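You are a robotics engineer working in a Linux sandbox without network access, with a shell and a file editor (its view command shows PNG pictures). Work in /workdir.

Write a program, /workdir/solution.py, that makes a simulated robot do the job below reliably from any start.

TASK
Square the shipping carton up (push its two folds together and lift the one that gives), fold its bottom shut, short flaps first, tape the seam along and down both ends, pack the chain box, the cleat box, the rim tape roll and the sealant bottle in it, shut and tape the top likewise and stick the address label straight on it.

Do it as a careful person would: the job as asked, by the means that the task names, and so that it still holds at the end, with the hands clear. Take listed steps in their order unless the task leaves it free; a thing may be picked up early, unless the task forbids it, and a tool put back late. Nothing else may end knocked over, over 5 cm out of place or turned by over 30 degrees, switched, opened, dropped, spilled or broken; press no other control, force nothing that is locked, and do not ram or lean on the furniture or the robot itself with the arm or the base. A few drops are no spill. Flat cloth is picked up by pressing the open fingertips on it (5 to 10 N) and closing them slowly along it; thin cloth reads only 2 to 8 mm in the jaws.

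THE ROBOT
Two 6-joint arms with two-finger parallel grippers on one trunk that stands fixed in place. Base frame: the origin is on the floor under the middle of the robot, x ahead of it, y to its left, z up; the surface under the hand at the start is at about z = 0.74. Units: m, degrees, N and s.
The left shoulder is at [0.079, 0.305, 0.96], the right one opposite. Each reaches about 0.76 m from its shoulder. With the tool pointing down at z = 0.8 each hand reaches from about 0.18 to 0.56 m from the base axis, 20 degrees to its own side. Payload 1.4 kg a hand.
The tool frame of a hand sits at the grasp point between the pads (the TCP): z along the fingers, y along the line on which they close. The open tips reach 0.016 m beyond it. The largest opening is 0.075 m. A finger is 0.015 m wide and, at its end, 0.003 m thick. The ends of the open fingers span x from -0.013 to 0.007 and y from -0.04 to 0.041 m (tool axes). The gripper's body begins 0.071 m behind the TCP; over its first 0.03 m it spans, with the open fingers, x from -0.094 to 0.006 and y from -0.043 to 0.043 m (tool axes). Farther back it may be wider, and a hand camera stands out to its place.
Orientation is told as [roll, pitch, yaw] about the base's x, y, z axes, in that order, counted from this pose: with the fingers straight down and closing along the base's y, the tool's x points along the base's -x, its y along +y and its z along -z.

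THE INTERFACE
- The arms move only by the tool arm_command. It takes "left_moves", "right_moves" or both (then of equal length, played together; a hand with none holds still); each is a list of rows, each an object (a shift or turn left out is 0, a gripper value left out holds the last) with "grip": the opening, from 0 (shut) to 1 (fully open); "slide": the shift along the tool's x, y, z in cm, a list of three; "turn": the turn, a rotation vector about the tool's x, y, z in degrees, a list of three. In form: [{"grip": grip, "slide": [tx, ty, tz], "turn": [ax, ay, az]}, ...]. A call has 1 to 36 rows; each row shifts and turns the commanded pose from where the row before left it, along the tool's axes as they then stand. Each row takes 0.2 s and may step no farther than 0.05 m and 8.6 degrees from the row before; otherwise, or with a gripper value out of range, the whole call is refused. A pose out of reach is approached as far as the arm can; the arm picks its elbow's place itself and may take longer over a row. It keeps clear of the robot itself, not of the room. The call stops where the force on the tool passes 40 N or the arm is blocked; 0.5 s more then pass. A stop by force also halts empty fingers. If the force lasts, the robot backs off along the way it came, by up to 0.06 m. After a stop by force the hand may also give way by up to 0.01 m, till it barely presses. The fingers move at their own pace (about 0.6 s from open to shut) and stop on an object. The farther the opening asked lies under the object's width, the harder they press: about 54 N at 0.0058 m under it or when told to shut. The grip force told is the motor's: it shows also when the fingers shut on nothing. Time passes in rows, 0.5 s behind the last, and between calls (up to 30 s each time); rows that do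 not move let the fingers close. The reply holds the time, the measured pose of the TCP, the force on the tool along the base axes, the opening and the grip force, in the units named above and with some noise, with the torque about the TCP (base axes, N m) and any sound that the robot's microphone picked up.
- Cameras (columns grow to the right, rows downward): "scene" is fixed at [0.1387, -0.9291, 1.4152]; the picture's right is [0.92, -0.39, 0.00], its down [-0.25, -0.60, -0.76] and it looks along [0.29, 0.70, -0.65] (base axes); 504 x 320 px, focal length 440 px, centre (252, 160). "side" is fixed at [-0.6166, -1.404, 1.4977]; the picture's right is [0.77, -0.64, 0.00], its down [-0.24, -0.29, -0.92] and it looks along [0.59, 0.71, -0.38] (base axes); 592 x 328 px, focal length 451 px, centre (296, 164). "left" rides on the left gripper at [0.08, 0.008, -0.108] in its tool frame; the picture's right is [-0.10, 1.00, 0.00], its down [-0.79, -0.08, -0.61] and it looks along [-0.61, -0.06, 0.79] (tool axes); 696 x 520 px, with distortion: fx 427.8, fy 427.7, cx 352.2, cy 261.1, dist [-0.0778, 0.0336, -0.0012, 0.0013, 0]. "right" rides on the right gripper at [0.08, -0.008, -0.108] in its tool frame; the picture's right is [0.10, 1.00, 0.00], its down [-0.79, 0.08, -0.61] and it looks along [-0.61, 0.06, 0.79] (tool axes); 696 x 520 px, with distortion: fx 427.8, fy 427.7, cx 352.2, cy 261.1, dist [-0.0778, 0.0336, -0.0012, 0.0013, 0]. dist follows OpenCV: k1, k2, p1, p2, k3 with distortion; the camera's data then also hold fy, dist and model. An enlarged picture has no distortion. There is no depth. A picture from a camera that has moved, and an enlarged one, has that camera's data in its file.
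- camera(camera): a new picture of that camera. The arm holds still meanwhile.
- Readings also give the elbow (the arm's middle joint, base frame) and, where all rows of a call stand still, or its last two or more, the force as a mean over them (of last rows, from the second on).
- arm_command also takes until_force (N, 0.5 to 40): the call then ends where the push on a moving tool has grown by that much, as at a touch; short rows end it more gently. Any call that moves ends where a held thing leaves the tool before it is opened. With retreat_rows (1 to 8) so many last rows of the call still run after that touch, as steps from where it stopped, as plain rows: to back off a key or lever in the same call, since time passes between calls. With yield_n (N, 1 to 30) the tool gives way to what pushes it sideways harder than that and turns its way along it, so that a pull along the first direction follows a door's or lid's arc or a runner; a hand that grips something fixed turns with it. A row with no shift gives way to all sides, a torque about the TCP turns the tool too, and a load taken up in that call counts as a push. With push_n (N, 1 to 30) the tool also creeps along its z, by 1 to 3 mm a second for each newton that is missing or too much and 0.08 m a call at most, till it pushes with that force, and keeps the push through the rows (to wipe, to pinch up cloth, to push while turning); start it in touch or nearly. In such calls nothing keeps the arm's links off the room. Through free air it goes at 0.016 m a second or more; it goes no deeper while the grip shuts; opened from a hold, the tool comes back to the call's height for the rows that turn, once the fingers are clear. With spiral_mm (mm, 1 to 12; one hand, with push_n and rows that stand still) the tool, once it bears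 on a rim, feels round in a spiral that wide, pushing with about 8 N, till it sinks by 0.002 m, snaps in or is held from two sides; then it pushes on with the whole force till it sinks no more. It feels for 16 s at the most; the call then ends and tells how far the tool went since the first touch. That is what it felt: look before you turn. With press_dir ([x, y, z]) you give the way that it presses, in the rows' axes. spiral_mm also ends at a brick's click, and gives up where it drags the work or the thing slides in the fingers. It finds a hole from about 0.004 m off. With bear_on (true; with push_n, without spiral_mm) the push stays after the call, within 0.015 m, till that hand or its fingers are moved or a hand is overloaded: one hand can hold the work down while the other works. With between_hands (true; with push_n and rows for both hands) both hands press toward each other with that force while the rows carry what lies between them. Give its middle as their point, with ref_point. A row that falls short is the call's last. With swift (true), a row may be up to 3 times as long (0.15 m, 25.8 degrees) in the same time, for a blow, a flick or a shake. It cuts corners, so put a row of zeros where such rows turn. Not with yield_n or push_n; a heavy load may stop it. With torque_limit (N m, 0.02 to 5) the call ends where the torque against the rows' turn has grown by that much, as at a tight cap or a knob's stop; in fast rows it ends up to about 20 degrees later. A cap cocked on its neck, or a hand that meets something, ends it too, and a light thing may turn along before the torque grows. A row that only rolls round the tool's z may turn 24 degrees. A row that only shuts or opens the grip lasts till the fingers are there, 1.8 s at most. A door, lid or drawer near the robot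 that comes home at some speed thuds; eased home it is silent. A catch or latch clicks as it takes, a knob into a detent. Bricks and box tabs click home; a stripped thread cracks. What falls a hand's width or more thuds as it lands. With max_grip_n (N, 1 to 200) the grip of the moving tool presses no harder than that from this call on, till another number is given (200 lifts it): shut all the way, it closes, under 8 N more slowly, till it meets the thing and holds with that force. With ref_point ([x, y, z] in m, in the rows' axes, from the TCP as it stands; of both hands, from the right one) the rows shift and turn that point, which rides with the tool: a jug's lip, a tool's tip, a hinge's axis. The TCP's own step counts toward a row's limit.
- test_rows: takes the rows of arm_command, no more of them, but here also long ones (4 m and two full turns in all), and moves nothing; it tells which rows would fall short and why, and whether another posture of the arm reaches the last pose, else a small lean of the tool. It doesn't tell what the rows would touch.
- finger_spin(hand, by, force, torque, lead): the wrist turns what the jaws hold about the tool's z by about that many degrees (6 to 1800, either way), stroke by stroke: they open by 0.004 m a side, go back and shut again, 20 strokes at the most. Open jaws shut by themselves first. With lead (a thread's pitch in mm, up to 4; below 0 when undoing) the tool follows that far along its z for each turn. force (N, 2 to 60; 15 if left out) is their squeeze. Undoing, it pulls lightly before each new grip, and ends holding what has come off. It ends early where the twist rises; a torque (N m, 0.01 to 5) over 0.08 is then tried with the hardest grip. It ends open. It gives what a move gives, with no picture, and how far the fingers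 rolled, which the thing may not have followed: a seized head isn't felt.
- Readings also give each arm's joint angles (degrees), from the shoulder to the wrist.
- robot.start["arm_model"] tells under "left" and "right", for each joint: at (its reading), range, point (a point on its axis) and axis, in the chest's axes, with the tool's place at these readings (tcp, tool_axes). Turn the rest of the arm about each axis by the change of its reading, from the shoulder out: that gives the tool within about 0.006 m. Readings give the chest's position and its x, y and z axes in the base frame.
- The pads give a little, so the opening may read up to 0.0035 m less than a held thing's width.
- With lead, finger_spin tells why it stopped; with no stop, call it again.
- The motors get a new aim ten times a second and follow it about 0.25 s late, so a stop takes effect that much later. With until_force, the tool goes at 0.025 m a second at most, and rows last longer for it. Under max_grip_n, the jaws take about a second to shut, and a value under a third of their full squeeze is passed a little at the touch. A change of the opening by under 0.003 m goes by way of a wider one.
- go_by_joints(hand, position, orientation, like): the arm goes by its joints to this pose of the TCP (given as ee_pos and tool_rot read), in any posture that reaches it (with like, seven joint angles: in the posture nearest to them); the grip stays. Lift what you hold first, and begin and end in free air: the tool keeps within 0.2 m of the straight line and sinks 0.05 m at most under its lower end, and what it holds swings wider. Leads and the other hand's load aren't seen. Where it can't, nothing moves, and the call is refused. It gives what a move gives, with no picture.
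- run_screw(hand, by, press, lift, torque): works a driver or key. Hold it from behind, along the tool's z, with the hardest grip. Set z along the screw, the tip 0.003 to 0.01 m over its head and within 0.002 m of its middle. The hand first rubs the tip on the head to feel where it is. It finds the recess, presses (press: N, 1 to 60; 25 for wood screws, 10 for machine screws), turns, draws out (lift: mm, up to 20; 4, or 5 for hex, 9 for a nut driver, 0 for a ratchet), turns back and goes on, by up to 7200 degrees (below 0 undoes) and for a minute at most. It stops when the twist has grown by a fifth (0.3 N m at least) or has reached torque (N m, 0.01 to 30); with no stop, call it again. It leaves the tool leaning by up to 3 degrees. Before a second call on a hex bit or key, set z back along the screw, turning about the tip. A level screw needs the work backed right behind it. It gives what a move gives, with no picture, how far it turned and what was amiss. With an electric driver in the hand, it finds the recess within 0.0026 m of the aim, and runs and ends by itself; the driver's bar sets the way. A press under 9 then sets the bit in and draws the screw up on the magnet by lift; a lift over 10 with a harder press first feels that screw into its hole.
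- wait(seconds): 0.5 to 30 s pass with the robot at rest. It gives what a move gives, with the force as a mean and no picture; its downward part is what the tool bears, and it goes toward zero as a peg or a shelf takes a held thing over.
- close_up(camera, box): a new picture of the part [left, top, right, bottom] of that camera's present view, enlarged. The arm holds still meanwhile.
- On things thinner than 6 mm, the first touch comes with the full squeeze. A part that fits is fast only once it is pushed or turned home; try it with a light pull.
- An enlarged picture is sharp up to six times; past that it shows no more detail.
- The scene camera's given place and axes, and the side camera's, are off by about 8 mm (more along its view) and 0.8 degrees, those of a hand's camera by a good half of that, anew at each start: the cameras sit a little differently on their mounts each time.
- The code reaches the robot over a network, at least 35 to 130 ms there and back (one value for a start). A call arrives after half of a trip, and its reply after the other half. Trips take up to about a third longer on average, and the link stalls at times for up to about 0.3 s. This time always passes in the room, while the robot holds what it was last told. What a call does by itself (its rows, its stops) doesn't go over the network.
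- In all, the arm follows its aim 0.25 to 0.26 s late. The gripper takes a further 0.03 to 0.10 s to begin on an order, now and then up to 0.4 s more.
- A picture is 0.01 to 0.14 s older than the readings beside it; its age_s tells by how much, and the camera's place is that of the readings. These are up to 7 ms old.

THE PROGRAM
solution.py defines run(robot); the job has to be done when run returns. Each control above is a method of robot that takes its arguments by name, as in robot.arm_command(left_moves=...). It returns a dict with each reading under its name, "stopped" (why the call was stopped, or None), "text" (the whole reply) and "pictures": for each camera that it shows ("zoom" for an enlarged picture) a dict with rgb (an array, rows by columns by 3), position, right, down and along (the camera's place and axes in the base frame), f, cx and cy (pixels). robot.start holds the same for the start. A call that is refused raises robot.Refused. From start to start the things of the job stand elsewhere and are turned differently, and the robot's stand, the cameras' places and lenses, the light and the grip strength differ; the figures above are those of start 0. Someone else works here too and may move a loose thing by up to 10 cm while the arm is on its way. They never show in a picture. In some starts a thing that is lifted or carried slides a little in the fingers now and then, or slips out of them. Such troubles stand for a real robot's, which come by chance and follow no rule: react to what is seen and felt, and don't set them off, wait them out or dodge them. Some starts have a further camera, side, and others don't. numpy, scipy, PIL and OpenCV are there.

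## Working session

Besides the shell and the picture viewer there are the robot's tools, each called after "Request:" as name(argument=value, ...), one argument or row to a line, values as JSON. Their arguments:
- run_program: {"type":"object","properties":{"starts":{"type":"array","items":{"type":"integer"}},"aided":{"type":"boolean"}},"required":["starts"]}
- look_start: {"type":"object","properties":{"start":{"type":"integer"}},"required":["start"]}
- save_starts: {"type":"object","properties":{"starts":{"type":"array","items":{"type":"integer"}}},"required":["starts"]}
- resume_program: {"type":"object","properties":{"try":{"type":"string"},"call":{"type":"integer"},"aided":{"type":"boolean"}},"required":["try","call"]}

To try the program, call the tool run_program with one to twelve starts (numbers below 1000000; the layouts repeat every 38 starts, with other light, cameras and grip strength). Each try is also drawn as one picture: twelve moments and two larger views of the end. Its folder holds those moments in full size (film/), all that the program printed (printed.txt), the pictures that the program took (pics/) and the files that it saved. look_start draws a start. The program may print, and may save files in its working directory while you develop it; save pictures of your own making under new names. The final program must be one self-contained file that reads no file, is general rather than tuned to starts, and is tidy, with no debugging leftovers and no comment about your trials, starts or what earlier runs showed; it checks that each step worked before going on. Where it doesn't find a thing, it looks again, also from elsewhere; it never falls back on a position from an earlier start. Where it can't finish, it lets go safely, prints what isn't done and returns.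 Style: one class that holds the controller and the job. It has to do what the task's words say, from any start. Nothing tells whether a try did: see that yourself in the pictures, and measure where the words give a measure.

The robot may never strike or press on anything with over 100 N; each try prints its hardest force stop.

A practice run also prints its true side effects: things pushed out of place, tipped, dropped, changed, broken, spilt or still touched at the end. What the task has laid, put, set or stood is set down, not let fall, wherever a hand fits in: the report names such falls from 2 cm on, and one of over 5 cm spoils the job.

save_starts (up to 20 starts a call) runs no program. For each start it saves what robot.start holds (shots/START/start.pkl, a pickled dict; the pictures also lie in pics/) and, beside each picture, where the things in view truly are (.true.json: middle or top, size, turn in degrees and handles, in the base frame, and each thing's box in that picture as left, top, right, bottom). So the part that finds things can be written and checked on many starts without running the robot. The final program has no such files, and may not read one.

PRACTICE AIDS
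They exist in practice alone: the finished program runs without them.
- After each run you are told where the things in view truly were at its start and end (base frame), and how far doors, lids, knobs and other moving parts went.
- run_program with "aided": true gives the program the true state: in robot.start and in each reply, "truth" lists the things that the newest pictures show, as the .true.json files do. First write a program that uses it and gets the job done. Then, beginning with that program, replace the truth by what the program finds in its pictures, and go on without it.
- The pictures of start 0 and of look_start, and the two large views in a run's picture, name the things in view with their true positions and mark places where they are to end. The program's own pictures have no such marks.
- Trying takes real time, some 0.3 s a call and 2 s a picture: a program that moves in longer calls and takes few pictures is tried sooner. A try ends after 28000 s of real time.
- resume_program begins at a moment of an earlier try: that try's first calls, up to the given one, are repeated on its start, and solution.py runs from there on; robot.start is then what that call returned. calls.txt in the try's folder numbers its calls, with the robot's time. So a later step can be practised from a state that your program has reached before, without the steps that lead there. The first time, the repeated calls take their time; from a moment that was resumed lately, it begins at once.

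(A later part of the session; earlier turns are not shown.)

```bash
cd /workdir && sed -n 420,760p job.py
```

```text
    def place(self, hand, q):
        """Working point and tool axes at these joint angles."""
        _, _, tcp, axes = forward(hand, q)
        return tcp + self.errors[hand][12:] / 1000 + axes @ self.point[hand], axes

    def pose(self, hand):
        return self.place(hand, self.joints(hand))

    def solve(self, hand, point, axes):
        return inverse(hand, point - axes @ self.point[hand] - self.errors[hand][12:] / 1000, axes)

    def margin(self, hand, poses):
        return min(self.solve(hand, *pose[:2])[1] for pose in poses)

    def work_with(self, hand, point):
        """Makes another point, given in tool axes, the one that poses refer to."""
        at, axes, force = self.goal[hand]
        self.goal[hand] = (at + axes @ (point - self.point[hand]), axes, force)
        self.point[hand] = point

    def levers(self, hand, q):
        """Joint torques per newton at the working point, and those that bear the load."""
        points, joint_axes, tcp, axes = forward(hand, q)
        weight, centre = self.load[hand]
        return (np.cross(joint_axes, tcp + axes @ self.point[hand] - points),
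                np.cross(joint_axes, tcp + axes @ centre - points)[:, 2] * weight)

    def aim(self, hand, point, axes, force):
        """The pose to command so that the soft joints hold the hand here, pressing with force."""
        q, _ = self.solve(hand, point, axes)
        levers, bearing = self.levers(hand, q)
        q = q - self.errors[hand][:6] + np.clip(np.degrees((levers @ force + bearing) / STIFFNESS), -TRAIL, TRAIL)
        return forward(hand, np.clip(q, LOW + 1, HIGH - 1))[2:]

    def felt(self, hand):
        """The force with which the hand presses, from how far its joints trail the command."""
        q = self.joints(hand)
        levers, bearing = self.levers(hand, q)
        trail = inverse(hand, *self.sent[hand])[0] + self.errors[hand][:6] - q
        trust = 1 / np.array([0.4, 0.6, 0.6, 0.12, 0.08, 0.05])
        return np.linalg.lstsq(levers * trust[:, None], (np.radians(trail) * STIFFNESS - bearing) * trust, rcond=None)[0]

    @staticmethod
    def between(starts, ends, step, swing):
        """Cuts the ways of the hands from one pose and force to the next into equally many pieces."""
        turns = {hand: turn_between(starts[hand][1], ends[hand][1]) for hand in ends}
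        count = max(max(np.linalg.norm(ends[hand][0] - starts[hand][0]) / step, np.linalg.norm(turns[hand]) / swing,
                        np.linalg.norm(ends[hand][2] - starts[hand][2]) / 3) for hand in ends)
        count = max(int(np.ceil(count - 1e-6)), 1)
        return [{hand: (starts[hand][0] * (1 - a) + ends[hand][0] * a,
                        starts[hand][1] @ spin(turns[hand] * a),
                        starts[hand][2] * (1 - a) + ends[hand][2] * a) for hand in ends}
                for a in np.arange(1, count + 1) / count]

    def move(self, ways, step=0.03, swing=7, grip=None, **options):
        """Plays lists of (point, axes, force) for one or both hands."""
        rows = {hand: [] for hand in ways}
        for stage in zip(*ways.values()):
            ends = {hand: (np.asarray(s[0], float), s[1], np.asarray(s[2], float) if len(s) > 2 else NONE)
                    for hand, s in zip(ways, stage)}
            for piece in self.between(self.goal, ends, step, swing):
                self.goal.update(piece)
                aims = {hand: (*self.aim(hand, *piece[hand]), NONE) for hand in ways}
                for row in self.between({hand: (*self.sent[hand], NONE) for hand in ways}, aims, 0.049, 8.5):
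                    for hand, (tcp, axes, _) in row.items():
                        before, before_axes = self.sent[hand]
                        rows[hand].append({'slide': (before_axes.T @ (tcp - before) * 100).tolist(),
                                           'turn': turn_between(before_axes, axes).tolist()})
                        self.sent[hand] = tcp, axes
        for hand, opening in (grip or {}).items():
            rows[hand][0]['grip'] = opening
        for first in range(0, max(map(len, rows.values())), 36):
            moves = {hand + '_moves': rows[hand][first:first + 36] for hand in ways}
            self.command(**moves, **options)

    def command(self, **arguments):
        reply = self.call('arm_command', **arguments)
        if reply['stopped'] or 'out of reach' in reply['text']:
            self.recover()
            raise Trouble(f'the arms stopped: {reply["stopped"] or "out of reach"}')

    def recover(self):
        """After a stop, works out from the motors' effort where the hands are now commanded to be."""
        self.call('wait', seconds=1)
        self.adrift = set(HANDS)
        for hand in HANDS:
            q = inverse(hand, *self.read_pose(hand))[0]
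            points, joint_axes, tcp, _ = forward(hand, q)
            effort = (np.cross(joint_axes, tcp - points) @ self.reading[hand + '_wrist_force']
                      + joint_axes @ self.reading[hand + '_ft_torque'])
            self.sent[hand] = forward(hand, q - np.degrees(effort / STIFFNESS) / (1 + FLEX))[2:]
            self.goal[hand] = (*self.pose(hand), self.felt(hand))

    def go(self, hand, point, axes=None, force=NONE, **options):
        self.move({hand: [(point, self.goal[hand][1] if axes is None else axes, force)]}, **options)

    def shift(self, hand, by, **options):
        point, axes, force = self.goal[hand]
        self.go(hand, point + by, axes, force, **options)

    def lag(self, hand, way):
        """How far the hand lags behind its goal along this way, and the force that would make up for it."""
        lag = (self.goal[hand][0] - self.pose(hand)[0]) @ way
        return lag, lag / np.sum((self.levers(hand, self.joints(hand))[0] @ way) ** 2 / STIFFNESS)

    def settle(self, hand, within=0.002):
        """Makes up for sag and friction till the hand is where it is meant to be."""
        for _ in range(3):
            point, axes, force = self.goal[hand]
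            miss = point - self.pose(hand)[0]
            if not within < np.linalg.norm(miss) < 0.03:
                break
            levers = self.levers(hand, self.joints(hand))[0]
            self.go(hand, point, axes, force + np.linalg.solve(levers.T @ (levers / STIFFNESS[:, None]), miss))

    def grip(self, hand, opening, **options):
        self.command(**{hand + '_moves': [{'grip': opening}]}, **options)

    def obstacles(self, *but):
        return stack(self.fixtures + TRUNK + [box for name, pose in self.things.items() if name not in but for box in bounds(name, pose)])

    def body(self, hand, opening=None):
        return np.vstack([hand_balls(self.opening(hand) if opening is None else opening), self.cargo[hand]])

    def balls(self, hand, q, body):
        return arm_balls(hand, q, body) + [*self.errors[hand][12:] / 1000, 0]

    def other_arm(self, hand):
        other = HANDS[hand == 'left']
        q = self.solve(other, *self.goal[other][:2])[0]
        return np.vstack([self.balls(other, q, self.body(other)), pillar(other, q)])

    def room(self, hand, q, body, boxes, other):
        """How far the arm keeps from the boxes, from the other arm and from itself."""
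        balls = self.balls(hand, q, body)
        return min(box_gaps(balls, boxes).min(), ball_gap(balls, other), ball_gap(balls[:len(body) + 3], pillar(hand, q)))

    def fit(self, hand, poses, body, boxes):
        """How well the hand fits at these poses, its very tips on the table if need be: millimetres of room or degrees of reach."""
        solved = [self.solve(hand, *pose[:2]) for pose in poses]
        margin = min(margin for _, margin in solved) - 4
        if margin < 0:
            return margin - 50
        lift = np.outer(np.r_[body[:, 3] < 0.003, np.zeros(len(ARM_BALLS))], [0, 0, 0.01, 0])
        return min(margin, *(box_gaps(self.balls(hand, q, body) + lift, boxes).min() * 1000 for q, _ in solved))

    def route(self, hand, end, opening):
        """Joint angles along a way from the hand's goal to the joint angles end that keeps clear of everything."""
        def room(q):
            return self.room(hand, q, body, boxes, other), forward(hand, q)[2]

        def clear(way, wanted):
            for q in way[self.random.permutation(len(way))]:
                gap, at = room(q)
                if gap < min(wanted, *(g - 0.002 + 0.25 * np.linalg.norm(at - p) for g, p in ends)):
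                    return False
            return True

        def through(knots):
            return np.vstack([np.linspace(a, b, 2 + int(np.abs((b - a) * SWAY).max() / 1.5))[1:] for a, b in zip(knots, knots[1:])])

        body, boxes, other = self.body(hand, opening), self.obstacles(), self.other_arm(hand)
        start = self.solve(hand, *self.goal[hand][:2])[0]
        ends = [room(start), room(end)]
        for wanted in (0.03, 0.015, 0.005):
            best, shortest = None, np.inf
            for attempt in range(1500):
                stops = [[], [0.5], [0.1, 0.9], [0.05, 0.5, 0.95]][attempt and 1 + attempt % 3]
                spread = min(0.03 * attempt + 2, 25) / SWAY
                knots = [start, *(np.clip(start + (end - start) * a + self.random.normal(0, spread * min(a, 1 - a) ** 0.5),
                                          LOW + [8, 8, 30, 8, 12, 8], HIGH - [8, 8, 8, 8, 12, 8]) for a in stops), end]
                length = np.linalg.norm(np.diff(knots, axis=0) * SWAY, axis=1).sum()
                if length < shortest and clear(through(knots), wanted):
                    best, shortest, found = through(knots), length, attempt
                if best is not None and (found == 0 or attempt > found + 150):
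                    break
            if best is not None:
                return best
        raise Trouble(f'the {hand} arm finds no clear way')

    def travel(self, hand, point, axes, grip=None, **options):
        """Goes through free air to this pose."""
        end, margin = self.solve(hand, np.asarray(point, float), axes)
        if margin < -3:
            raise Trouble(f'the {hand} arm cannot reach far enough')
        way = self.route(hand, end, None if grip is None else max(grip * 0.075, self.opening(hand)))
        self.move({hand: [self.place(hand, q) for q in way[::-2][::-1]]}, step=0.045, swing=8,
                  grip=None if grip is None else {hand: grip}, **options)
        if hand in self.adrift or np.linalg.norm(self.pose(hand)[0] - point) > 0.02:
            tcp, axes = self.sent[hand]
            self.call('go_by_joints', hand=hand, position=tcp.tolist(),
                      orientation=Rotation.from_matrix(axes @ DOWN).as_euler('xyz', degrees=True).tolist())
            self.adrift.discard(hand)

    def rest(self, hand):
        """Takes the hand off to its side, out of the other's way and out of the cameras' sight."""
        self.work_with(hand, TIP)
        point = np.array([0.05, 0.58 * SIDE[hand], 0.98])
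        if hand in self.adrift or np.linalg.norm(self.goal[hand][0] - point) > 0.01:
            self.travel(hand, point, tool(90 * SIDE[hand], 0, 0, 180))

    # ---- seeing ----

    def camera_place(self, view, errors=None):
        errors = self.errors[view.camera] if errors is None else errors
        if view.joints is None:
            return view.position + errors[6:9] / 1000, spin(errors[9:12]) @ view.axes
        _, _, tcp, axes = forward(view.camera, view.joints + errors[:6])
        return tcp + errors[12:] / 1000 + axes @ (view.position + errors[6:9] / 1000), axes @ spin(errors[9:12]) @ view.axes

    def view_of(self, camera, picture):
        """A picture made ready for measuring: its lens, its place, what the robot hides in it and its colours."""
        view = SimpleNamespace(
            camera=camera, rgb=picture['rgb'], position=np.array(picture['position']), joints=None,
            axes=Rotation.from_matrix(np.column_stack([picture[k] for k in ('right', 'down', 'along')])).as_matrix(),
            focal=np.array([picture['f'], picture.get('fy', picture['f'])]), centre=np.array([picture['cx'], picture['cy']]) - 0.5,
            distortion=picture.get('dist', [0] * 4)[:4], free=np.full(picture['rgb'].shape[:2], 255, np.uint8))
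        if camera in HANDS:
            tcp, axes = self.read_pose(camera)
            view.position, view.axes = (view.position - tcp) @ axes + self.mount[camera], axes.T @ view.axes
            for part in finger_shape(self.opening(camera))[0]:
                paint(view.free, pixels(view, (view.position, view.axes), part), 0)
            view.joints, view.free = inverse(camera, tcp, axes)[0], cv2.erode(view.free, np.ones((9, 9)))
            view.free[round(len(view.free) * 0.77):] = 0
        place = self.camera_place(view)
        rim = np.array([place[1] @ heading(a) for a in range(0, 360, 45)])
        for hand in set(HANDS) - {camera}:
            q = self.joints(hand)
            balls = self.balls(hand, q, hand_balls(self.opening(hand)))
            for group in *np.split(balls, [15, 30, 42, 46, 51, 53]), *np.split(pillar(hand, q)[[0, 1, 1, -1]], 2):
                group = group[(group[:, :3] - place[0]) @ place[1][:, 2] > 0.02]
                if len(group):
                    paint(view.free, pixels(view, place, (group[:, None, :3] + (group[:, 3, None, None] + 0.008) * rim).reshape(-1, 3)), 0)
        logs = np.log(cv2.GaussianBlur(view.rgb.astype(np.float32), (0, 0), 0.7) + 5)
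        tint = np.array([logs[..., 0] - logs[..., 1], logs[..., 2] - logs[..., 1]])
        grey = (np.hypot(*tint) < 0.27) & (view.free > 0) & (logs[..., 1] > 3.7) & (logs.max(2) < 5.5)
        view.tint = (tint - np.median(tint[:, grey], axis=1)[:, None, None] if grey.any() else tint).astype(np.float16)
        spots = pixels(view, place, block(np.arange(0.32, 0.58, 0.005), np.arange(-0.6, 0.5, 0.005), [TABLE]))[None]
        table = sample(view.rgb, spots)[sample(grey.astype(np.uint8), spots) > 0]
        view.brightness = float(np.median(table if len(table) > 50 else view.rgb))
        return view

    def search(self, name, guess, views, reach, turns):
        """The pose near a guess, shifted within reach and turned, at which the thing's colours match the views best."""
        corners = solids(name, guess)[0]
        size = np.linalg.norm(corners - guess[:3], axis=1).max()
        cell = max(size / 25, 0.003)
        height, half = (corners[:, 2].max() * 2 + corners[:, 2].min()) / 3, int((size * 1.5 + 0.02) / cell)
        steps = np.arange(-half - int(reach / cell), half + int(reach / cell) + 1) * cell
        plane = block(guess[0] + steps, guess[1] + steps, [height]).reshape(len(steps), -1, 3)
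        scores, witnesses = np.zeros((len(turns), len(steps) - 2 * half, len(steps) - 2 * half)), 2
        shapes = [solids(name, np.r_[guess[:3], guess[3] + by, guess[4:]]) for by in turns]
        for view in views:
            place = self.camera_place(view)
            spots = pixels(view, place, plane)
            free = sample(view.free, spots) > 200
            seen = (sample(colour_map(view, SHAPES[name][0]), spots) - 0.3) * free
            witnesses = witnesses + cv2.blur(free.astype(np.float32), (half, half))[half:-half, half:-half]
            for score, (corners, parts) in zip(scores, shapes if free.any() else []):
                rays = corners - place[0]
                shadow = place[0] + rays * (height - place[0][2]) / np.minimum(rays[:, 2:], -0.02)
                image = render((2 * half + 1,) * 2, (shadow - guess[:3])[:, 1::-1] / cell + half, corners, parts, place[0])
                inside = (image == 2).astype(np.float32)
                around = np.maximum(cv2.dilate(inside, np.ones((7, 7))), image == 1) - inside
                weights = inside / max(inside.sum(), 1) - 0.8 * around / max(around.sum(), 1)
                score += cv2.matchTemplate(seen.astype(np.float32), weights.astype(np.float32), cv2.TM_CCORR)
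        k, i, j = np.unravel_index((scores / witnesses).argmax(), scores.shape)
        return np.r_[guess[0] + steps[i + half], guess[1] + steps[j + half], guess[2], guess[3] + turns[k], guess[4:]]

    def search_card(self, guess, views, reach):
        """The pose near a guess at which the leaning card's foot and sides stand out best."""
        steps, turns, scores = np.arange(-reach, reach, 0.01), range(-15, 16, 5), 0
        places = guess[:3] + block(steps, steps, [0])
        for view, (out, sign) in itertools.product(views, ((-0.009, 1), (0.009, -1))):
            white = (colour_map(view, 'white') - 0.5) * (view.free > 0)
            rim = np.vstack([block([-out], np.linspace(-0.2, 0.2, 8), [0]), block((0.02, 0.06, 0.1, 0.14), (0.21 + out, -0.21 - out), [0])])
            rims = np.vstack([rim @ axes_of(np.r_[NONE, by, guess[4:]]).T for by in turns])
            scores = scores + sign * sample(white, pixels(view, self.camera_place(view), places[:, None] + rims))
        i, k = divmod(scores.reshape(-1, len(rim)).sum(1).argmax(), len(turns))
        return np.r_[places[i], turns[k], guess[4:]]

    def sight(self, name, pose, view, reach, boxes):
        """Finds the thing's outline in a view, within reach (metres) of where this pose would put it and not behind the boxes."""
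        place = self.camera_place(view)
        corners, parts = solids(name, pose)
        spots = pixels(view, place, corners)
        scale = view.focal[0] / np.linalg.norm(pose[:3] - place[0])
        image = render(view.free.shape, spots, corners, parts, place[0])
        pieces = [(0, 1, 0.5)]
        for a, b, _ in (part for part in parts if part[2]):
            hull = a + cv2.convexHull(spots[a:b].astype(np.float32), returnPoints=False)[:, 0]
            for i, j in zip(hull, np.roll(hull, -1)):
                count = int(min(np.linalg.norm(spots[j] - spots[i]) / 7 + 0.7, 60))
                pieces += [(i, j, (k + 0.5) / count) for k in range(count)]
        first, second, share = (np.array(column) for column in zip(*pieces))
        mix = np.zeros((len(share), len(corners)))
        mix[range(len(share)), first], mix[range(len(share)), second] = 1 - share, share
        at, normals = pixels(view, place, mix @ corners), (spots[second] - spots[first]) @ [[0, -1], [1, 0]]
        normals /= np.linalg.norm(normals, axis=1, keepdims=True) + 1e-9
        span = max(reach * scale, 2.5)
        steps = np.arange(-int(2 * span) - 4, int(2 * span) + 5) / 2
        lines = at[:, None] + normals[:, None] * steps[:, None]
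        shown = sample(image, at[:, None] + normals[:, None] * [[-1.5], [2]]) == 2
        free = sample(view.free, lines) > 250
        visible = shown[:, 0] & ~shown[:, 1] & free[:, np.abs(steps) <= 3].all(1)
        if boxes and visible.any():
            visible[visible] = ~hidden(mix[visible] @ corners, place[0], boxes)
        if not visible.any():
            return SimpleNamespace(view=view, at=[], visible=0)
        slope = -gaussian_filter1d(sample(colour_map(view, SHAPES[name][0]), lines), 2, axis=1, order=1, mode='nearest')
        slope *= cv2.erode(free.astype(np.uint8), np.ones((1, 7))) * (np.abs(steps) <= span)
        best = np.clip((slope * np.exp(-0.5 * (steps / span) ** 2)).argmax(1), 2, len(steps) - 3)
        peak = np.take_along_axis(slope, best[:, None] + np.arange(-2, 3), 1).clip(1e-9) ** 2
        found = visible & (peak[:, 2] > 0.035 ** 2)
        at = at + normals * (steps[best] + peak @ np.arange(-2, 3) / peak.sum(1) / 2)[:, None]
        return SimpleNamespace(view=view, place=place, mix=mix[found], at=at[found], normals=normals[found], visible=visible.sum(),
                               noise=max(span / 5, 0.001 * scale, 0.7))

    def adjust(self, fits, cameras=()):
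        """Fits the poses of things, and the models of these cameras, to the outlines seen; notes how sure and how good each fit is."""
        def misses(values):
            *poses, rest = np.split(values, ends)
            errors = dict(zip(cameras, rest.reshape(-1, 15)))
            places = {key: self.camera_place(view, errors[view.camera]) for key, view in views.items() if view.camera in errors}
            shapes = [solids(fit.name, pose)[0] for fit, pose in zip(fits, poses)]
            return [np.concatenate([NONE[:0], *(((pixels(s.view, places.get(id(s.view), s.place), s.mix @ corners) - s.at) * s.normals).sum(1)
                                                / s.noise for s in fit.sights if len(s.at))]) for fit, corners in zip(fits, shapes)]

        views, ends = {id(s.view): s.view for fit in fits for s in fit.sights}, np.cumsum([len(fit.pose) for fit in fits])
        values = np.concatenate([fit.pose for fit in fits] + [self.errors[camera] for camera in cameras])
        usual = np.concatenate([fit.guess for fit in fits] + [np.zeros(15 * len(cameras))])
        spread = np.concatenate([fit.doubt for fit in fits] + [ARM_DOUBT if camera in HANDS else FIXED_DOUBT for camera in cameras])
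        units = np.diag(spread)[spread > 0]
        for lenience in (30, 8, 3, 1.5) if cameras and len(fits) == 1 else (3, 1.5):
            miss = np.concatenate(misses(values))
            slopes = np.array([np.concatenate(misses(values + 0.001 * u)) - miss for u in units]) / 0.001
            weights = 0.25 / (1 + (miss / lenience) ** 2) ** 2
            spreads = np.linalg.inv(slopes * weights @ slopes.T + np.eye(len(units)))
            values = values - spreads @ (slopes @ (weights * miss) + (values - usual)[spread > 0] / spread[spread > 0]) @ units
        self.errors.update(zip(cameras, values[ends[-1]:].reshape(-1, 15)))
        for fit, pose, unsure, miss in zip(fits, np.split(values, ends), np.split(np.diag(units.T @ spreads @ units) ** 0.5, ends), misses(values)):
```

```bash
cd /workdir && sed -n 760,1160p job.py
```

```text
        for fit, pose, unsure, miss in zip(fits, np.split(values, ends), np.split(np.diag(units.T @ spreads @ units) ** 0.5, ends), misses(values)):
            fit.pose, fit.unsure, fit.visible = pose, max(unsure[:2]), sum(s.visible for s in fit.sights)
            fit.share = (np.abs(miss) < 3).sum() / max(fit.visible, 12)

    def look_again(self, fit, views, reach):
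        boxes = self.obstacles(fit.name) if fit.name != 'fingers' else None
        fit.sights = [self.sight(fit.name, fit.pose, view, reach, boxes) for view in views]

    def refine(self, name, guess, doubt, views, reaches=(0.012, 0.006, 0.004)):
        fit = SimpleNamespace(name=name, pose=guess, guess=guess, doubt=doubt)
        for reach in reaches:
            self.look_again(fit, views, reach)
            self.adjust([fit])
        return fit

    def find_fingers(self, hand, picture):
        """Works out from where its own fingers show how a hand's camera sits on its mount."""
        view = self.view_of(hand, picture)
        view.joints, view.free[:round(len(view.free) * 0.74)] = None, 255
        fit = self.refine('fingers', np.r_[np.zeros(6), self.opening(hand)], np.r_[[0.005] * 3, np.zeros(4)], [view],
                          (0.015, 0.012, 0.006, 0.003, 0.002, 0.001))
        self.mount[hand] = -fit.pose[:3]

    def calibrate(self, pose, views):
        """Works out from views of the flat carton how the arms and cameras differ from what they tell."""
        flat = SimpleNamespace(name='flat carton', pose=pose, guess=pose, doubt=np.array([0.05, 0.05, 0, 10, 0, 0, 0]), sights=[])
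        for view in views:
            own = self.search(flat.name, pose, [view], 0.06, range(-10, 11, 2))
            own = self.refine(flat.name, own, np.array([0.02, 0.02, 0.01, 3, 3, 3, 0]), [view], (0.02, 0.012, 0.006, 0.003))
            flat.sights += own.sights * bool(own.share > 0.55)
        self.adjust([flat], tuple(self.errors))
        self.look_again(flat, views, 0.005)
        self.adjust([flat], tuple(self.errors))
        return flat

    def recalibrate(self, views):
        """Makes the models of the arms and cameras agree on all things in these views."""
        fits = [SimpleNamespace(name=name, pose=pose, guess=pose, doubt=doubt_of(name, pose)) for name, pose in self.things.items()]
        for reach in (0.008, 0.005, 0.004):
            for fit in fits:
                self.look_again(fit, views, reach)
            self.adjust(fits, tuple(self.errors))
        self.things = {fit.name: fit.pose for fit in fits}
        self.goal = {hand: (*self.pose(hand), NONE) for hand in HANDS}

    # ---- looking for things ----

    def picture(self, hand):
        return self.view_of(hand, self.call('camera', camera=hand)['pictures'][hand])

    def overviews(self, points):
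        """Enlarged pictures of these points from the fixed cameras."""
        views = []
        for camera in sorted(set(self.lenses) - set(HANDS)):
            lens = self.lenses[camera]
            spots, size = pixels(lens, self.camera_place(lens), points), np.array(lens.free.shape[::-1])
            if ((spots > 0) & (spots < size)).all(1).any():
                half = size * np.clip(1.25 * max(np.ptp(spots, axis=0) / size), 0.2, 1) / 2
                middle = np.clip((spots.max(0) + spots.min(0)) / 2, half, size - half)
                box = np.r_[middle - half, middle + half].round().astype(int).tolist()
                views.append(self.view_of(camera, self.call('close_up', camera=camera, box=box)['pictures']['zoom']))
        return views

    def peer(self, hand, points, others=(), but=None):
        """Pictures these points from a place that is clear of everything and unlike those of the other views."""
        lens, body, other = self.lenses[hand], self.body(hand, 0.075), self.other_arm(hand)
        boxes, screens, middle = self.obstacles(), self.obstacles(but), (points.max(0) + points.min(0)) / 2
        now, taken = self.solve(hand, *self.goal[hand][:2])[0], [view.joints for view in others if view.camera == hand]
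        near, options = 0.17 + 0.4 * np.linalg.norm(np.ptp(points, axis=0)), []
        for slant, bearing, roll, tilt, distance in self.random.uniform([0, 0, 0, 8, near], [60, 360, 360, 22, near + 0.15], (1500, 5)):
            ray = heading(bearing) * sin(slant) - Z * cos(slant)
            eye, camera = middle - ray * distance, frame(ray, heading(roll)) @ turn(X, -tilt)
            axes = camera @ lens.axes.T
            pose = eye + axes @ (self.point[hand] - lens.position), axes
            q, margin = self.solve(hand, *pose)
            if margin > 10:
                shown = (sample(lens.free, pixels(lens, (eye, camera), points)[None]) > 0).mean()
                novelty = min([70, *(np.linalg.norm((q - old) * SWAY ** 0.5) for old in taken)])
                options.append((shown + 0.008 * novelty - 0.0015 * np.linalg.norm((q - now) * SWAY), q, pose, eye))
        best = None, -np.inf
        for worth, q, pose, eye in sorted(options, key=lambda option: -option[0]):
            if worth > best[1] and self.room(hand, q, body, boxes, other) > 0.045:
                worth -= hidden(points + Z * 0.005, eye, screens).mean() + (ball_gap(np.linspace([*middle, 0.03], [*eye, 0], 12), other) < 0)
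                best = max(best, (pose, worth), key=lambda option: option[1])
        if best[0] is None:
            return []
        self.travel(hand, *best[0], grip=1)
        return [self.picture(hand)]

    def find(self, name, views, guesses, reach=0.12, swing=180):
        """Looks for a thing in these views, around the guesses at its pose, and notes where it is; tells whether it was found."""
        fits = []
        for guess in guesses:
            doubt = doubt_of(name, guess)
            if name == 'card':
                searched = self.search_card(guess, views, reach)
            else:
                searched = self.search(name, guess, views, reach, range(-swing, swing + 1, 6) if doubt[3] else [0])
                searched = self.search(name, searched, views, 0.04, range(-6, 7, 3) if doubt[3] else [0])
            starts = [guess, searched] + [searched + np.r_[NONE, 180, 0, 0]] * (swing >= 90) if name.endswith('box') else [guess, searched]
            fits += [self.refine(name, start, doubt, views) for start in starts]
            best = max(fits, key=lambda fit: fit.share - (fit.unsure > 0.003))
            if best.share > 0.85:
                break
        if best.share < 0.55 or best.unsure > 0.003:
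            return False
        self.things[name] = best.pose
        return True

    def look_for(self, name, guesses=None, swing=180):
        """Finds a thing that may have moved, from more and more places."""
        guesses, views = guesses or [self.things[name]], []
        points = solids(name, guesses[0])[0]
        points = points[::len(points) // 30 + 1]
        hands = ['right'] if name == 'tape gun' else HANDS if 'carton' in name else [HANDS[bool(guesses[0][1] < -0.1)]]
        for hand in set(HANDS) - set(hands):
            self.rest(hand)
        for attempt in range(4):
            around = points + (points - guesses[0][:3]) * [1, 1, 0] * attempt * 0.04 / np.abs(points - guesses[0][:3]).max()
            for hand in hands:
                views += self.peer(hand, around, views, name)
            if attempt % 2 == 0:
                views += self.overviews(around)
            if views and self.find(name, views, guesses, 0.12 + 0.1 * attempt, swing):
                return self.things[name]
        raise Trouble(f'the {name} is not to be found')

    def glance(self, name, hand):
        """Finds a thing once more from where the hand is about to take it, and gives that as a turn and a shift of the hand."""
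        before = self.things[name]
        fit = self.refine(name, before, doubt_of(name, before) / 4, [self.picture(hand)])
        if fit.share < 0.5 and fit.visible > 15:
            raise Trouble(f'the {name} is not where it was')
        after = self.things[name] = fit.pose
        turned = turn(Z, after[3] - before[3])
        return lambda point, axes: (np.r_[after[:2], before[2]] + turned @ (point - before[:3]), turned @ axes)

    def check_unmoved(self, name):
        """Makes sure that the carton is still there, now that the hands have come."""
        pose = self.things[name]
        fit = self.refine(name, pose, doubt_of(name, pose) / 3, [self.picture(hand) for hand in HANDS] + self.overviews(solids(name, pose)[0]))
        if fit.share < 0.4 or np.linalg.norm(fit.pose[:2] - pose[:2]) > 0.008:
            raise Trouble(f'the {name} is not where it was')

    def map_table(self, views):
        """Finds the table's front edge, and how far each spot of it is from things that are none of the job's."""
        cells = block(np.arange(0, 1, CELL), np.arange(-0.8, 0.8, CELL), [TABLE]).reshape(round(1 / CELL), -1, 3)
        bare, steps = np.zeros(cells.shape[:2], bool), []
        for view in views:
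            spots = pixels(view, self.camera_place(view), cells)
            seen = sample(view.free, spots) > 250
            logs = np.log(sample(view.rgb, spots) + 5.)
            tint = np.hypot(*(sample(part.astype(np.float32), spots) for part in view.tint))
            bare |= seen & (tint < 0.1) & (np.abs(logs.mean(2) - np.log(view.brightness + 5) + 0.1) < 0.35)
            steps.append(np.where(seen[2:] & seen[:-2], np.abs(logs[2:] - logs[:-2]).max(2).clip(0, 0.25), np.nan))
        steps, rows = np.array(steps), np.arange(round(0.1 / CELL), round(0.36 / CELL))
        self.front = (1 + rows[(np.nansum(steps, (0, 2)) / (np.isfinite(steps).sum((0, 2)) + 100))[rows].argmax()]) * CELL
        boxes = stack(box for name, pose in self.things.items() for box in bounds(name, pose))
        known = np.array([box_gaps(np.insert(row + Z * 0.01, 3, 0.02, axis=1), boxes) < 0 for row in cells])
        bare = cv2.morphologyEx((bare | known | (cells[..., 0] < self.front + 0.015)).astype(np.uint8), cv2.MORPH_CLOSE, np.ones((3, 3)))
        self.bare = cv2.distanceTransform(bare, cv2.DIST_L2, 5) * CELL

    def clutter_gap(self, balls):
        """How far those of the balls that are low over the table keep from other people's things."""
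        low = balls[balls[:, 2] - balls[:, 3] < TABLE + 0.035]
        return (sample(self.bare, (low[None, :, 1::-1] + [0.8, 0]) / CELL)[0] - low[:, 3]).min() if len(low) else 1

    def survey(self):
        """Pictures the table from many places, calibrates the arms and cameras, and finds everything."""
        if not self.lenses:
            for hand in HANDS:
                self.find_fingers(hand, self.robot.start['pictures'][hand])
            self.lenses = {camera: self.view_of(camera, picture) for camera, picture in self.robot.start['pictures'].items()}
        self.things, self.fixtures, views = {}, [TABLE_TOP], list(self.lenses.values())
        flat = self.search('flat carton', np.array([0.45, -0.2, TABLE, -90, 0, 0, 2]), views, 0.25, range(-60, 61, 6))
        corners = solids('flat carton', flat)[0][::3]
        card = np.array([corners[:, 0].max(), flat[1] - 0.05, TABLE, 0, -60, 0])
        self.fixtures = [(TABLE_TOP[0] + Z * 0.08, *TABLE_TOP[1:]), *(bounds('card', card + np.r_[Y * y, NONE])[0] for y in (-0.2, 0.2, 0.6))]
        self.rest('left')
        for _ in range(5):
            views += self.peer('right', corners, views)
        for _ in range(2):
            views += self.peer('right', block((0.33, 0.63), flat[1] - np.array([0.25, 0.45]), [TABLE]), views)
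        self.rest('right')
        views += self.overviews(corners) + self.overviews(block((0.3, 0.8), (-0.6, 0.4), (TABLE, TABLE + 0.1)))
        for _ in range(4):
            views += self.peer('left', corners, views)
        for y in (0.2, 0.3, 0.4, 0.5):
            views += self.peer('left', block((0.3, 0.45, 0.6), flat[1] + y + np.array([-0.1, 0.1]), [TABLE]), views)
        self.fixtures = [TABLE_TOP]
        fit = self.calibrate(flat, views)
        if fit.share < 0.5:
            raise Trouble('the flat carton is not to be found')
        self.things['flat carton'], self.goal = fit.pose, {hand: (*self.pose(hand), NONE) for hand in HANDS}
        guesses = {'card': (card + np.r_[0.04, np.zeros(5)], 0.2, 0), 'tape gun': ([0.48, flat[1] - 0.4, TABLE + 0.029, 0, 0, 0], 0.2, 180),
                   'address label': ([0.55, flat[1] + 0.3, TABLE + 0.075, -90, 0, 0], 0.22, 60),
                   **{name: ([0.45, flat[1] + 0.3, TABLE + half[2], 0, 0, 0], 0.26, 90) for name, (half, _, _) in GOODS.items()}}
        for name, (guess, reach, swing) in guesses.items():
            if not self.find(name, views, [np.array(guess)], reach, swing):
                self.look_for(name, [np.array(guess)], swing)
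        self.recalibrate(views)
        self.fixtures += bounds('card', np.r_[self.things['card'][:3] + Y * CARD_SPACING, card[3:]])
        self.map_table(views)

    # ---- the carton ----

    @property
    def carton(self):
        """The standing carton: the middle of its top, and the bearing of its seam."""
        pose = self.things['carton']
        return np.r_[pose[:2], TABLE + pose[6] + WALL] + heading(pose[3] + 90) * pose[8], pose[3]

    def look_at_carton(self):
        return self.look_for('carton', swing=30)

    @staticmethod
    def at_fold(hand, flat, lean, angle=2, back=0., up=0.):
        """Pose of a fingertip's leading corner at its fold; the right hand comes upright as its fold rises."""
        along = heading(flat[3])
        if hand == 'left':
            at = Z * 0.003 - along * LONG
        else:
            at = Z * (0.004 + GABLE * sin(angle)) + along * (LONG + GABLE * cos(angle))
            lean = lean[0], np.interp(angle, (25, 80), (lean[1], -8))
        return np.r_[flat[:2], TABLE] + at - along * back * SIDE[hand] + Z * up, tool(flat[3] + 90, *lean, 180 + 20 * SIDE[hand])

    def fold_leans(self, flat, boxes):
        """How well the hands can push at the folds, and how they lean for it."""
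        def worth(hand, lean):
            poses = [self.at_fold(hand, flat, lean, angle, 0.008) for angle in ((2,) if hand == 'left' else (flat[6], 80, 140))]
            trail = np.degrees(self.levers(hand, self.solve(hand, *poses[0])[0])[0] @ heading(flat[3]) * 18 / STIFFNESS)
            return (min(self.fit(hand, poses, body, boxes), 8) - 2 * max(np.abs(trail).max() - TRAIL + 1, 0)
                    - abs(lean[0] - 15) / 25 - abs(abs(lean[1]) - 38) / 15)

        body, best = hand_balls(0), {}
        for hand, sideways in (('left', (26, 32, 38)), ('right', range(-50, -20, 5))):
            self.work_with(hand, CORNER * [1, -SIDE[hand], 1])
            best[hand] = max((worth(hand, lean), lean) for lean in itertools.product(range(0, 46, 5), sideways))
            self.work_with(hand, TIP)
        return min(value for value, _ in best.values()), {hand: lean for hand, (_, lean) in best.items()}

    def best_shift(self, flat):
        """How far the flat carton is to be slid to the right so that the hands and the opening walls have room."""
        boxes, best = self.obstacles('flat carton', *GOODS), (-np.inf, 0)
        wall = block(np.linspace(0.03, GABLE, 9), np.linspace(-0.125, 0.125, 13), [0])
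        swept = np.vstack([wall @ [unit(Z - X), Y, Z] - X * LONG, wall + X * LONG + Z * 0.01]) @ axes_of(flat).T
        for by in (0, -0.03, 0.03, -0.06, 0.06, -0.09, 0.09):
            shifted = flat + np.r_[heading(flat[3]) * by, np.zeros(4)]
            room = 1000 * box_gaps(np.insert(shifted[:3] + swept, 3, 0, axis=1), boxes).min()
            if min(room, 4) - 30 * abs(by) > best[0]:
                best = max(best, (min(room, 4, self.fold_leans(shifted, boxes)[0]) - 30 * abs(by), by))
        return best[1]

    def nudge(self, flat, by):
        """Slides the flat carton to the right, or to the left, with one fingertip."""
        def way(aside, sideways, lean):
            start = flat[:3] + axes_of(flat) @ [-LONG - 0.003 if by > 0 else LONG + GABLE + 0.003, aside, 0.003]
            return [(start + along * shift + Z * up, tool(flat[3] + 90, lean, -sideways * SIDE[hand], 180))
                    for shift, up in ((-ahead, 0.03), (-ahead, 0), (by, 0), (by - ahead, 0.03))]

        hand, along, ahead, boxes = HANDS[by < 0], heading(flat[3]), math.copysign(0.006, by), self.obstacles('flat carton')
        self.work_with(hand, CORNER * [1, 0, 1])
        poses = max(itertools.starmap(way, itertools.product((0, -0.02, -0.04), (0, 10, 20), (15, 5, 25, 35, 45))),
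                    key=lambda poses: min(self.fit(hand, poses, hand_balls(0), boxes), 5))
        self.travel(hand, *poses[0], grip=0, max_grip_n=200)
        self.go(hand, *poses[1], step=0.008)
        self.settle(hand)
        self.move({hand: [(*pose, self.goal[hand][2]) for pose in poses[2:]]}, step=0.008)
        self.work_with(hand, TIP)
        self.things['flat carton'] = flat + np.r_[along * by, np.zeros(4)]

    def open_up(self, flat):
        """Pushes the folds together till the right one rises, and bends it on so far that it springs back square."""
        def tip(hand, angle=2, force=NONE, back=0., up=0.):
            return *self.at_fold(hand, flat, leans[hand], angle, back + backs[hand], up + ups[hand]), force

        def push(angle, force, step=0.008):
            way = unit(along * (2 * LONG + GABLE * cos(angle)) + Z * GABLE * sin(angle))
            self.move({'left': [tip('left', angle, along * force * (way @ along) - Z * (3 + force / 5))],
                       'right': [tip('right', angle, lift - way * force)]}, step=step)
            return np.linalg.norm(self.pose('right')[0] - self.pose('left')[0])

        def rise(hand):
            return self.pose(hand)[0][2] - self.goal[hand][0][2]

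        along, first, hardest = heading(flat[3]), flat[6], min(17.5 + self.failures, 20)
        leans, backs, ups = self.fold_leans(flat, self.obstacles('flat carton'))[1], dict.fromkeys(HANDS, 0.), dict.fromkeys(HANDS, 0.)
        for hand in HANDS:
            self.work_with(hand, CORNER * [1, -SIDE[hand], 1])
            self.travel(hand, *tip(hand, first, NONE, 0.01, 0.03)[:2], grip=0, max_grip_n=200)
        self.check_unmoved('flat carton')
        self.move({'left': [tip('left', 2, NONE, 0.002, 0.008), tip('left', 2, -Z * 3, 0.002)]}, step=0.005)
        if rise('left') > 0.008:
            raise Trouble('the left hand does not get down to its fold')
        ups['left'] = rise('left')
        if first < 10:
            lowest = 0.006 * abs(tip('right')[1][2, 1]) - 0.009
            self.move({'right': [tip('right', 2, NONE, 0.01, 0.003), tip('right', 2, -Z * 2.5, 0.01, lowest)]}, step=0.005)
            ups['right'] = rise('right')
        ups['right'] += self.random.uniform(-0.0015, 0.0015) * bool(self.failures)
        self.go('right', *tip('right', first, NONE, 0.005))
        self.settle('right', 0.001)
        lift, backs['right'] = self.goal['right'][2] * Z, -0.004
        forces = {8: hardest, 16: hardest - 1, 25: 15, 36: 12, 48: 9.5, 64: 7, 80: 5.5, 95: 5}
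        for share in (0, 0.1, 0.3, 0.6, 1):
            shut = push(first, share * np.interp(first, list(forces), list(forces.values())), 0.002)
            for hand in HANDS:
                backs[hand] -= 0.001 + np.clip((self.pose(hand)[0] - self.goal[hand][0]) @ along * SIDE[hand], -0.01, 0.01)
            if first < 10 and shut < 0.34:
                raise Trouble('a fingertip has slipped over its fold')
        for angle in (angle for angle in forces if angle > first):
            span = push(angle, forces[angle])
            if angle == 48 and first < 10 and not shut - 0.055 < span < shut - 0.015:
                for lower in (25, 2):
                    push(lower, 8)
                raise Trouble('the carton does not open')
        self.things['flat carton'] = np.r_[flat[:6], 87]
        ups['right'] += np.clip(rise('right'), -0.005, 0.005)
        self.move({'left': [tip('left', 2, -Z * 2)], 'right': [tip('right', 98, -along * 1.5 - Z * 9)]}, step=0.008)
        self.move({'left': [tip('left', 2, NONE, 0.002, 0.003), tip('left', 2, NONE, 0.012, 0.03), tip('left', 2, NONE, 0.04, 0.11)]}, step=0.015)
        self.rest('left')
        self.move({'right': [tip('right', angle, -Z * force) for angle, force in ((110, 7), (120, 5), (135, 4))]}, step=0.006)
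        for angle in (143, 150, 157):
            self.go('right', *tip('right', angle, -along - Z * 3), step=0.006)
            if rise('right') > 0.006:
                break
        self.call('wait', seconds=4)
        self.move({'right': [tip('right', 130, -Z * 1.2), tip('right', 100, -Z * 0.8)]}, step=0.006)
        self.go('right', *tip('right', 95, NONE, 0, 0.04))
        self.work_with('right', TIP)

    def square(self):
        for _ in range(5):
            known = self.things['flat carton']
            flat = self.look_for('flat carton', [np.r_[known[:6], angle] for angle in sorted((2, 25, 45, 65, 87), key=lambda a: abs(a - known[6]))], 30)
            if flat[6] > 81:
                break
            by = self.best_shift(flat) if flat[6] < 10 else 0
            if by:
                self.nudge(flat, by)
            else:
                self.open_up(flat)
        else:
            raise Trouble('the carton does not stay square')
        del self.things['flat carton']
        self.things['carton'] = np.r_[flat[:3] + axes_of(flat) @ [SHORT * cos(flat[6]), WALL / 2 + FLAP, SHORT + BOARD / 2],
                                      flat[3] + 180, 0, -90, FLAP, 90 - flat[6], np.zeros(5)]

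    def stand_up(self):
        """Pinches the upper flap of the lying carton and stands the carton on the spot."""
        def way(side, first):
            poses = []
            for a, b, lift, tilt, pitch in STANDING_UP:
                along = heading(bearing + (SEAM - 90 - bearing) * b)
                axes = frame(along * cos(max(pitch, first)) - Z * sin(max(pitch, first)), cross(along, Z) * side)
                at = (start + (end - start) * a + along * (width * sin(tilt) - length * cos(tilt))
                      + Z * (lift + length * sin(tilt) + width * cos(tilt)))
                poses.append((at - (axes[:, 2] if tilt else along) * 0.048, axes))
            return [(poses[0][0] - poses[0][1][:, 2] * 0.06, poses[0][1]), *poses]

        lying = self.look_at_carton()
        if abs(lying[7]) > 20:
            raise Trouble('the carton is not square')
        width, length, bearing = 2 * SHORT, lying[6] + WALL, wrap(lying[3] - 90)
        start, end = np.r_[lying[:2], TABLE + 0.001] - heading(lying[3]) * SHORT * sin(lying[7]), SPOT - heading(SEAM - 90) * SHORT
        self.rest('left')
        self.work_with('right', NONE)
        poses = max((way(side, first) for first in (30, 35, 40, 45) for side in (1, -1)), key=lambda w: min(self.margin('right', w), 8))
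        self.travel('right', *poses[0], grip=0.8)
        self.check_unmoved('carton')
        self.go('right', *poses[1], step=0.012)
        self.grip('right', 0, max_grip_n=200)
        self.things['carton'] = np.r_[SPOT, SEAM, 0, 0, lying[6:]]
        self.move({'right': poses[2:]}, step=0.015, swing=4)
        self.grip('right', 0.45)
        self.shift('right', -self.goal['right'][1][:, 2] * 0.055)
        self.work_with('right', TIP)

    def lay_down(self):
        """Takes the carton between two fingertips, off its middle, so that it swings onto its side as it is lifted."""
        def pivot(hand, across, height, force, away=0.):
            out = heading(seam) * SIDE[hand]
            return (centre + heading(seam - 90) * across + Z * height + out * (LONG + 0.004 + away),
                    tool(seam, *PIVOT_LEANS[hand]), -out * force)

        standing = self.look_at_carton()
        centre, seam = np.r_[self.carton[0][:2], TABLE], standing[3]
        self.rest('right')
        for hand in HANDS:
            self.travel(hand, *pivot(hand, -0.04, 0.118, 0, 0.025)[:2], grip=0)
        self.check_unmoved('carton')
        self.move({hand: [pivot(hand, *stage) for stage in LAYING_DOWN] for hand in HANDS}, step=0.007)
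        self.things['carton'] = np.r_[centre + heading(seam - 90) * 0.093 + Z * (SHORT + BOARD / 2), seam, 0, -90, np.zeros(7)]

    def hinge(self, hand, long):
        """Middle of the hinge of this hand's long or short flap, and the way outwards there."""
        top, seam = self.carton
        out = heading(seam - 90 * long) * SIDE[hand]
        return top - Z * 0.004 * (not long) + out * (SHORT if long else LONG), out

    def on_flap(self, hand, long, angle, force=0., away=0.004, radius=0.057):
```

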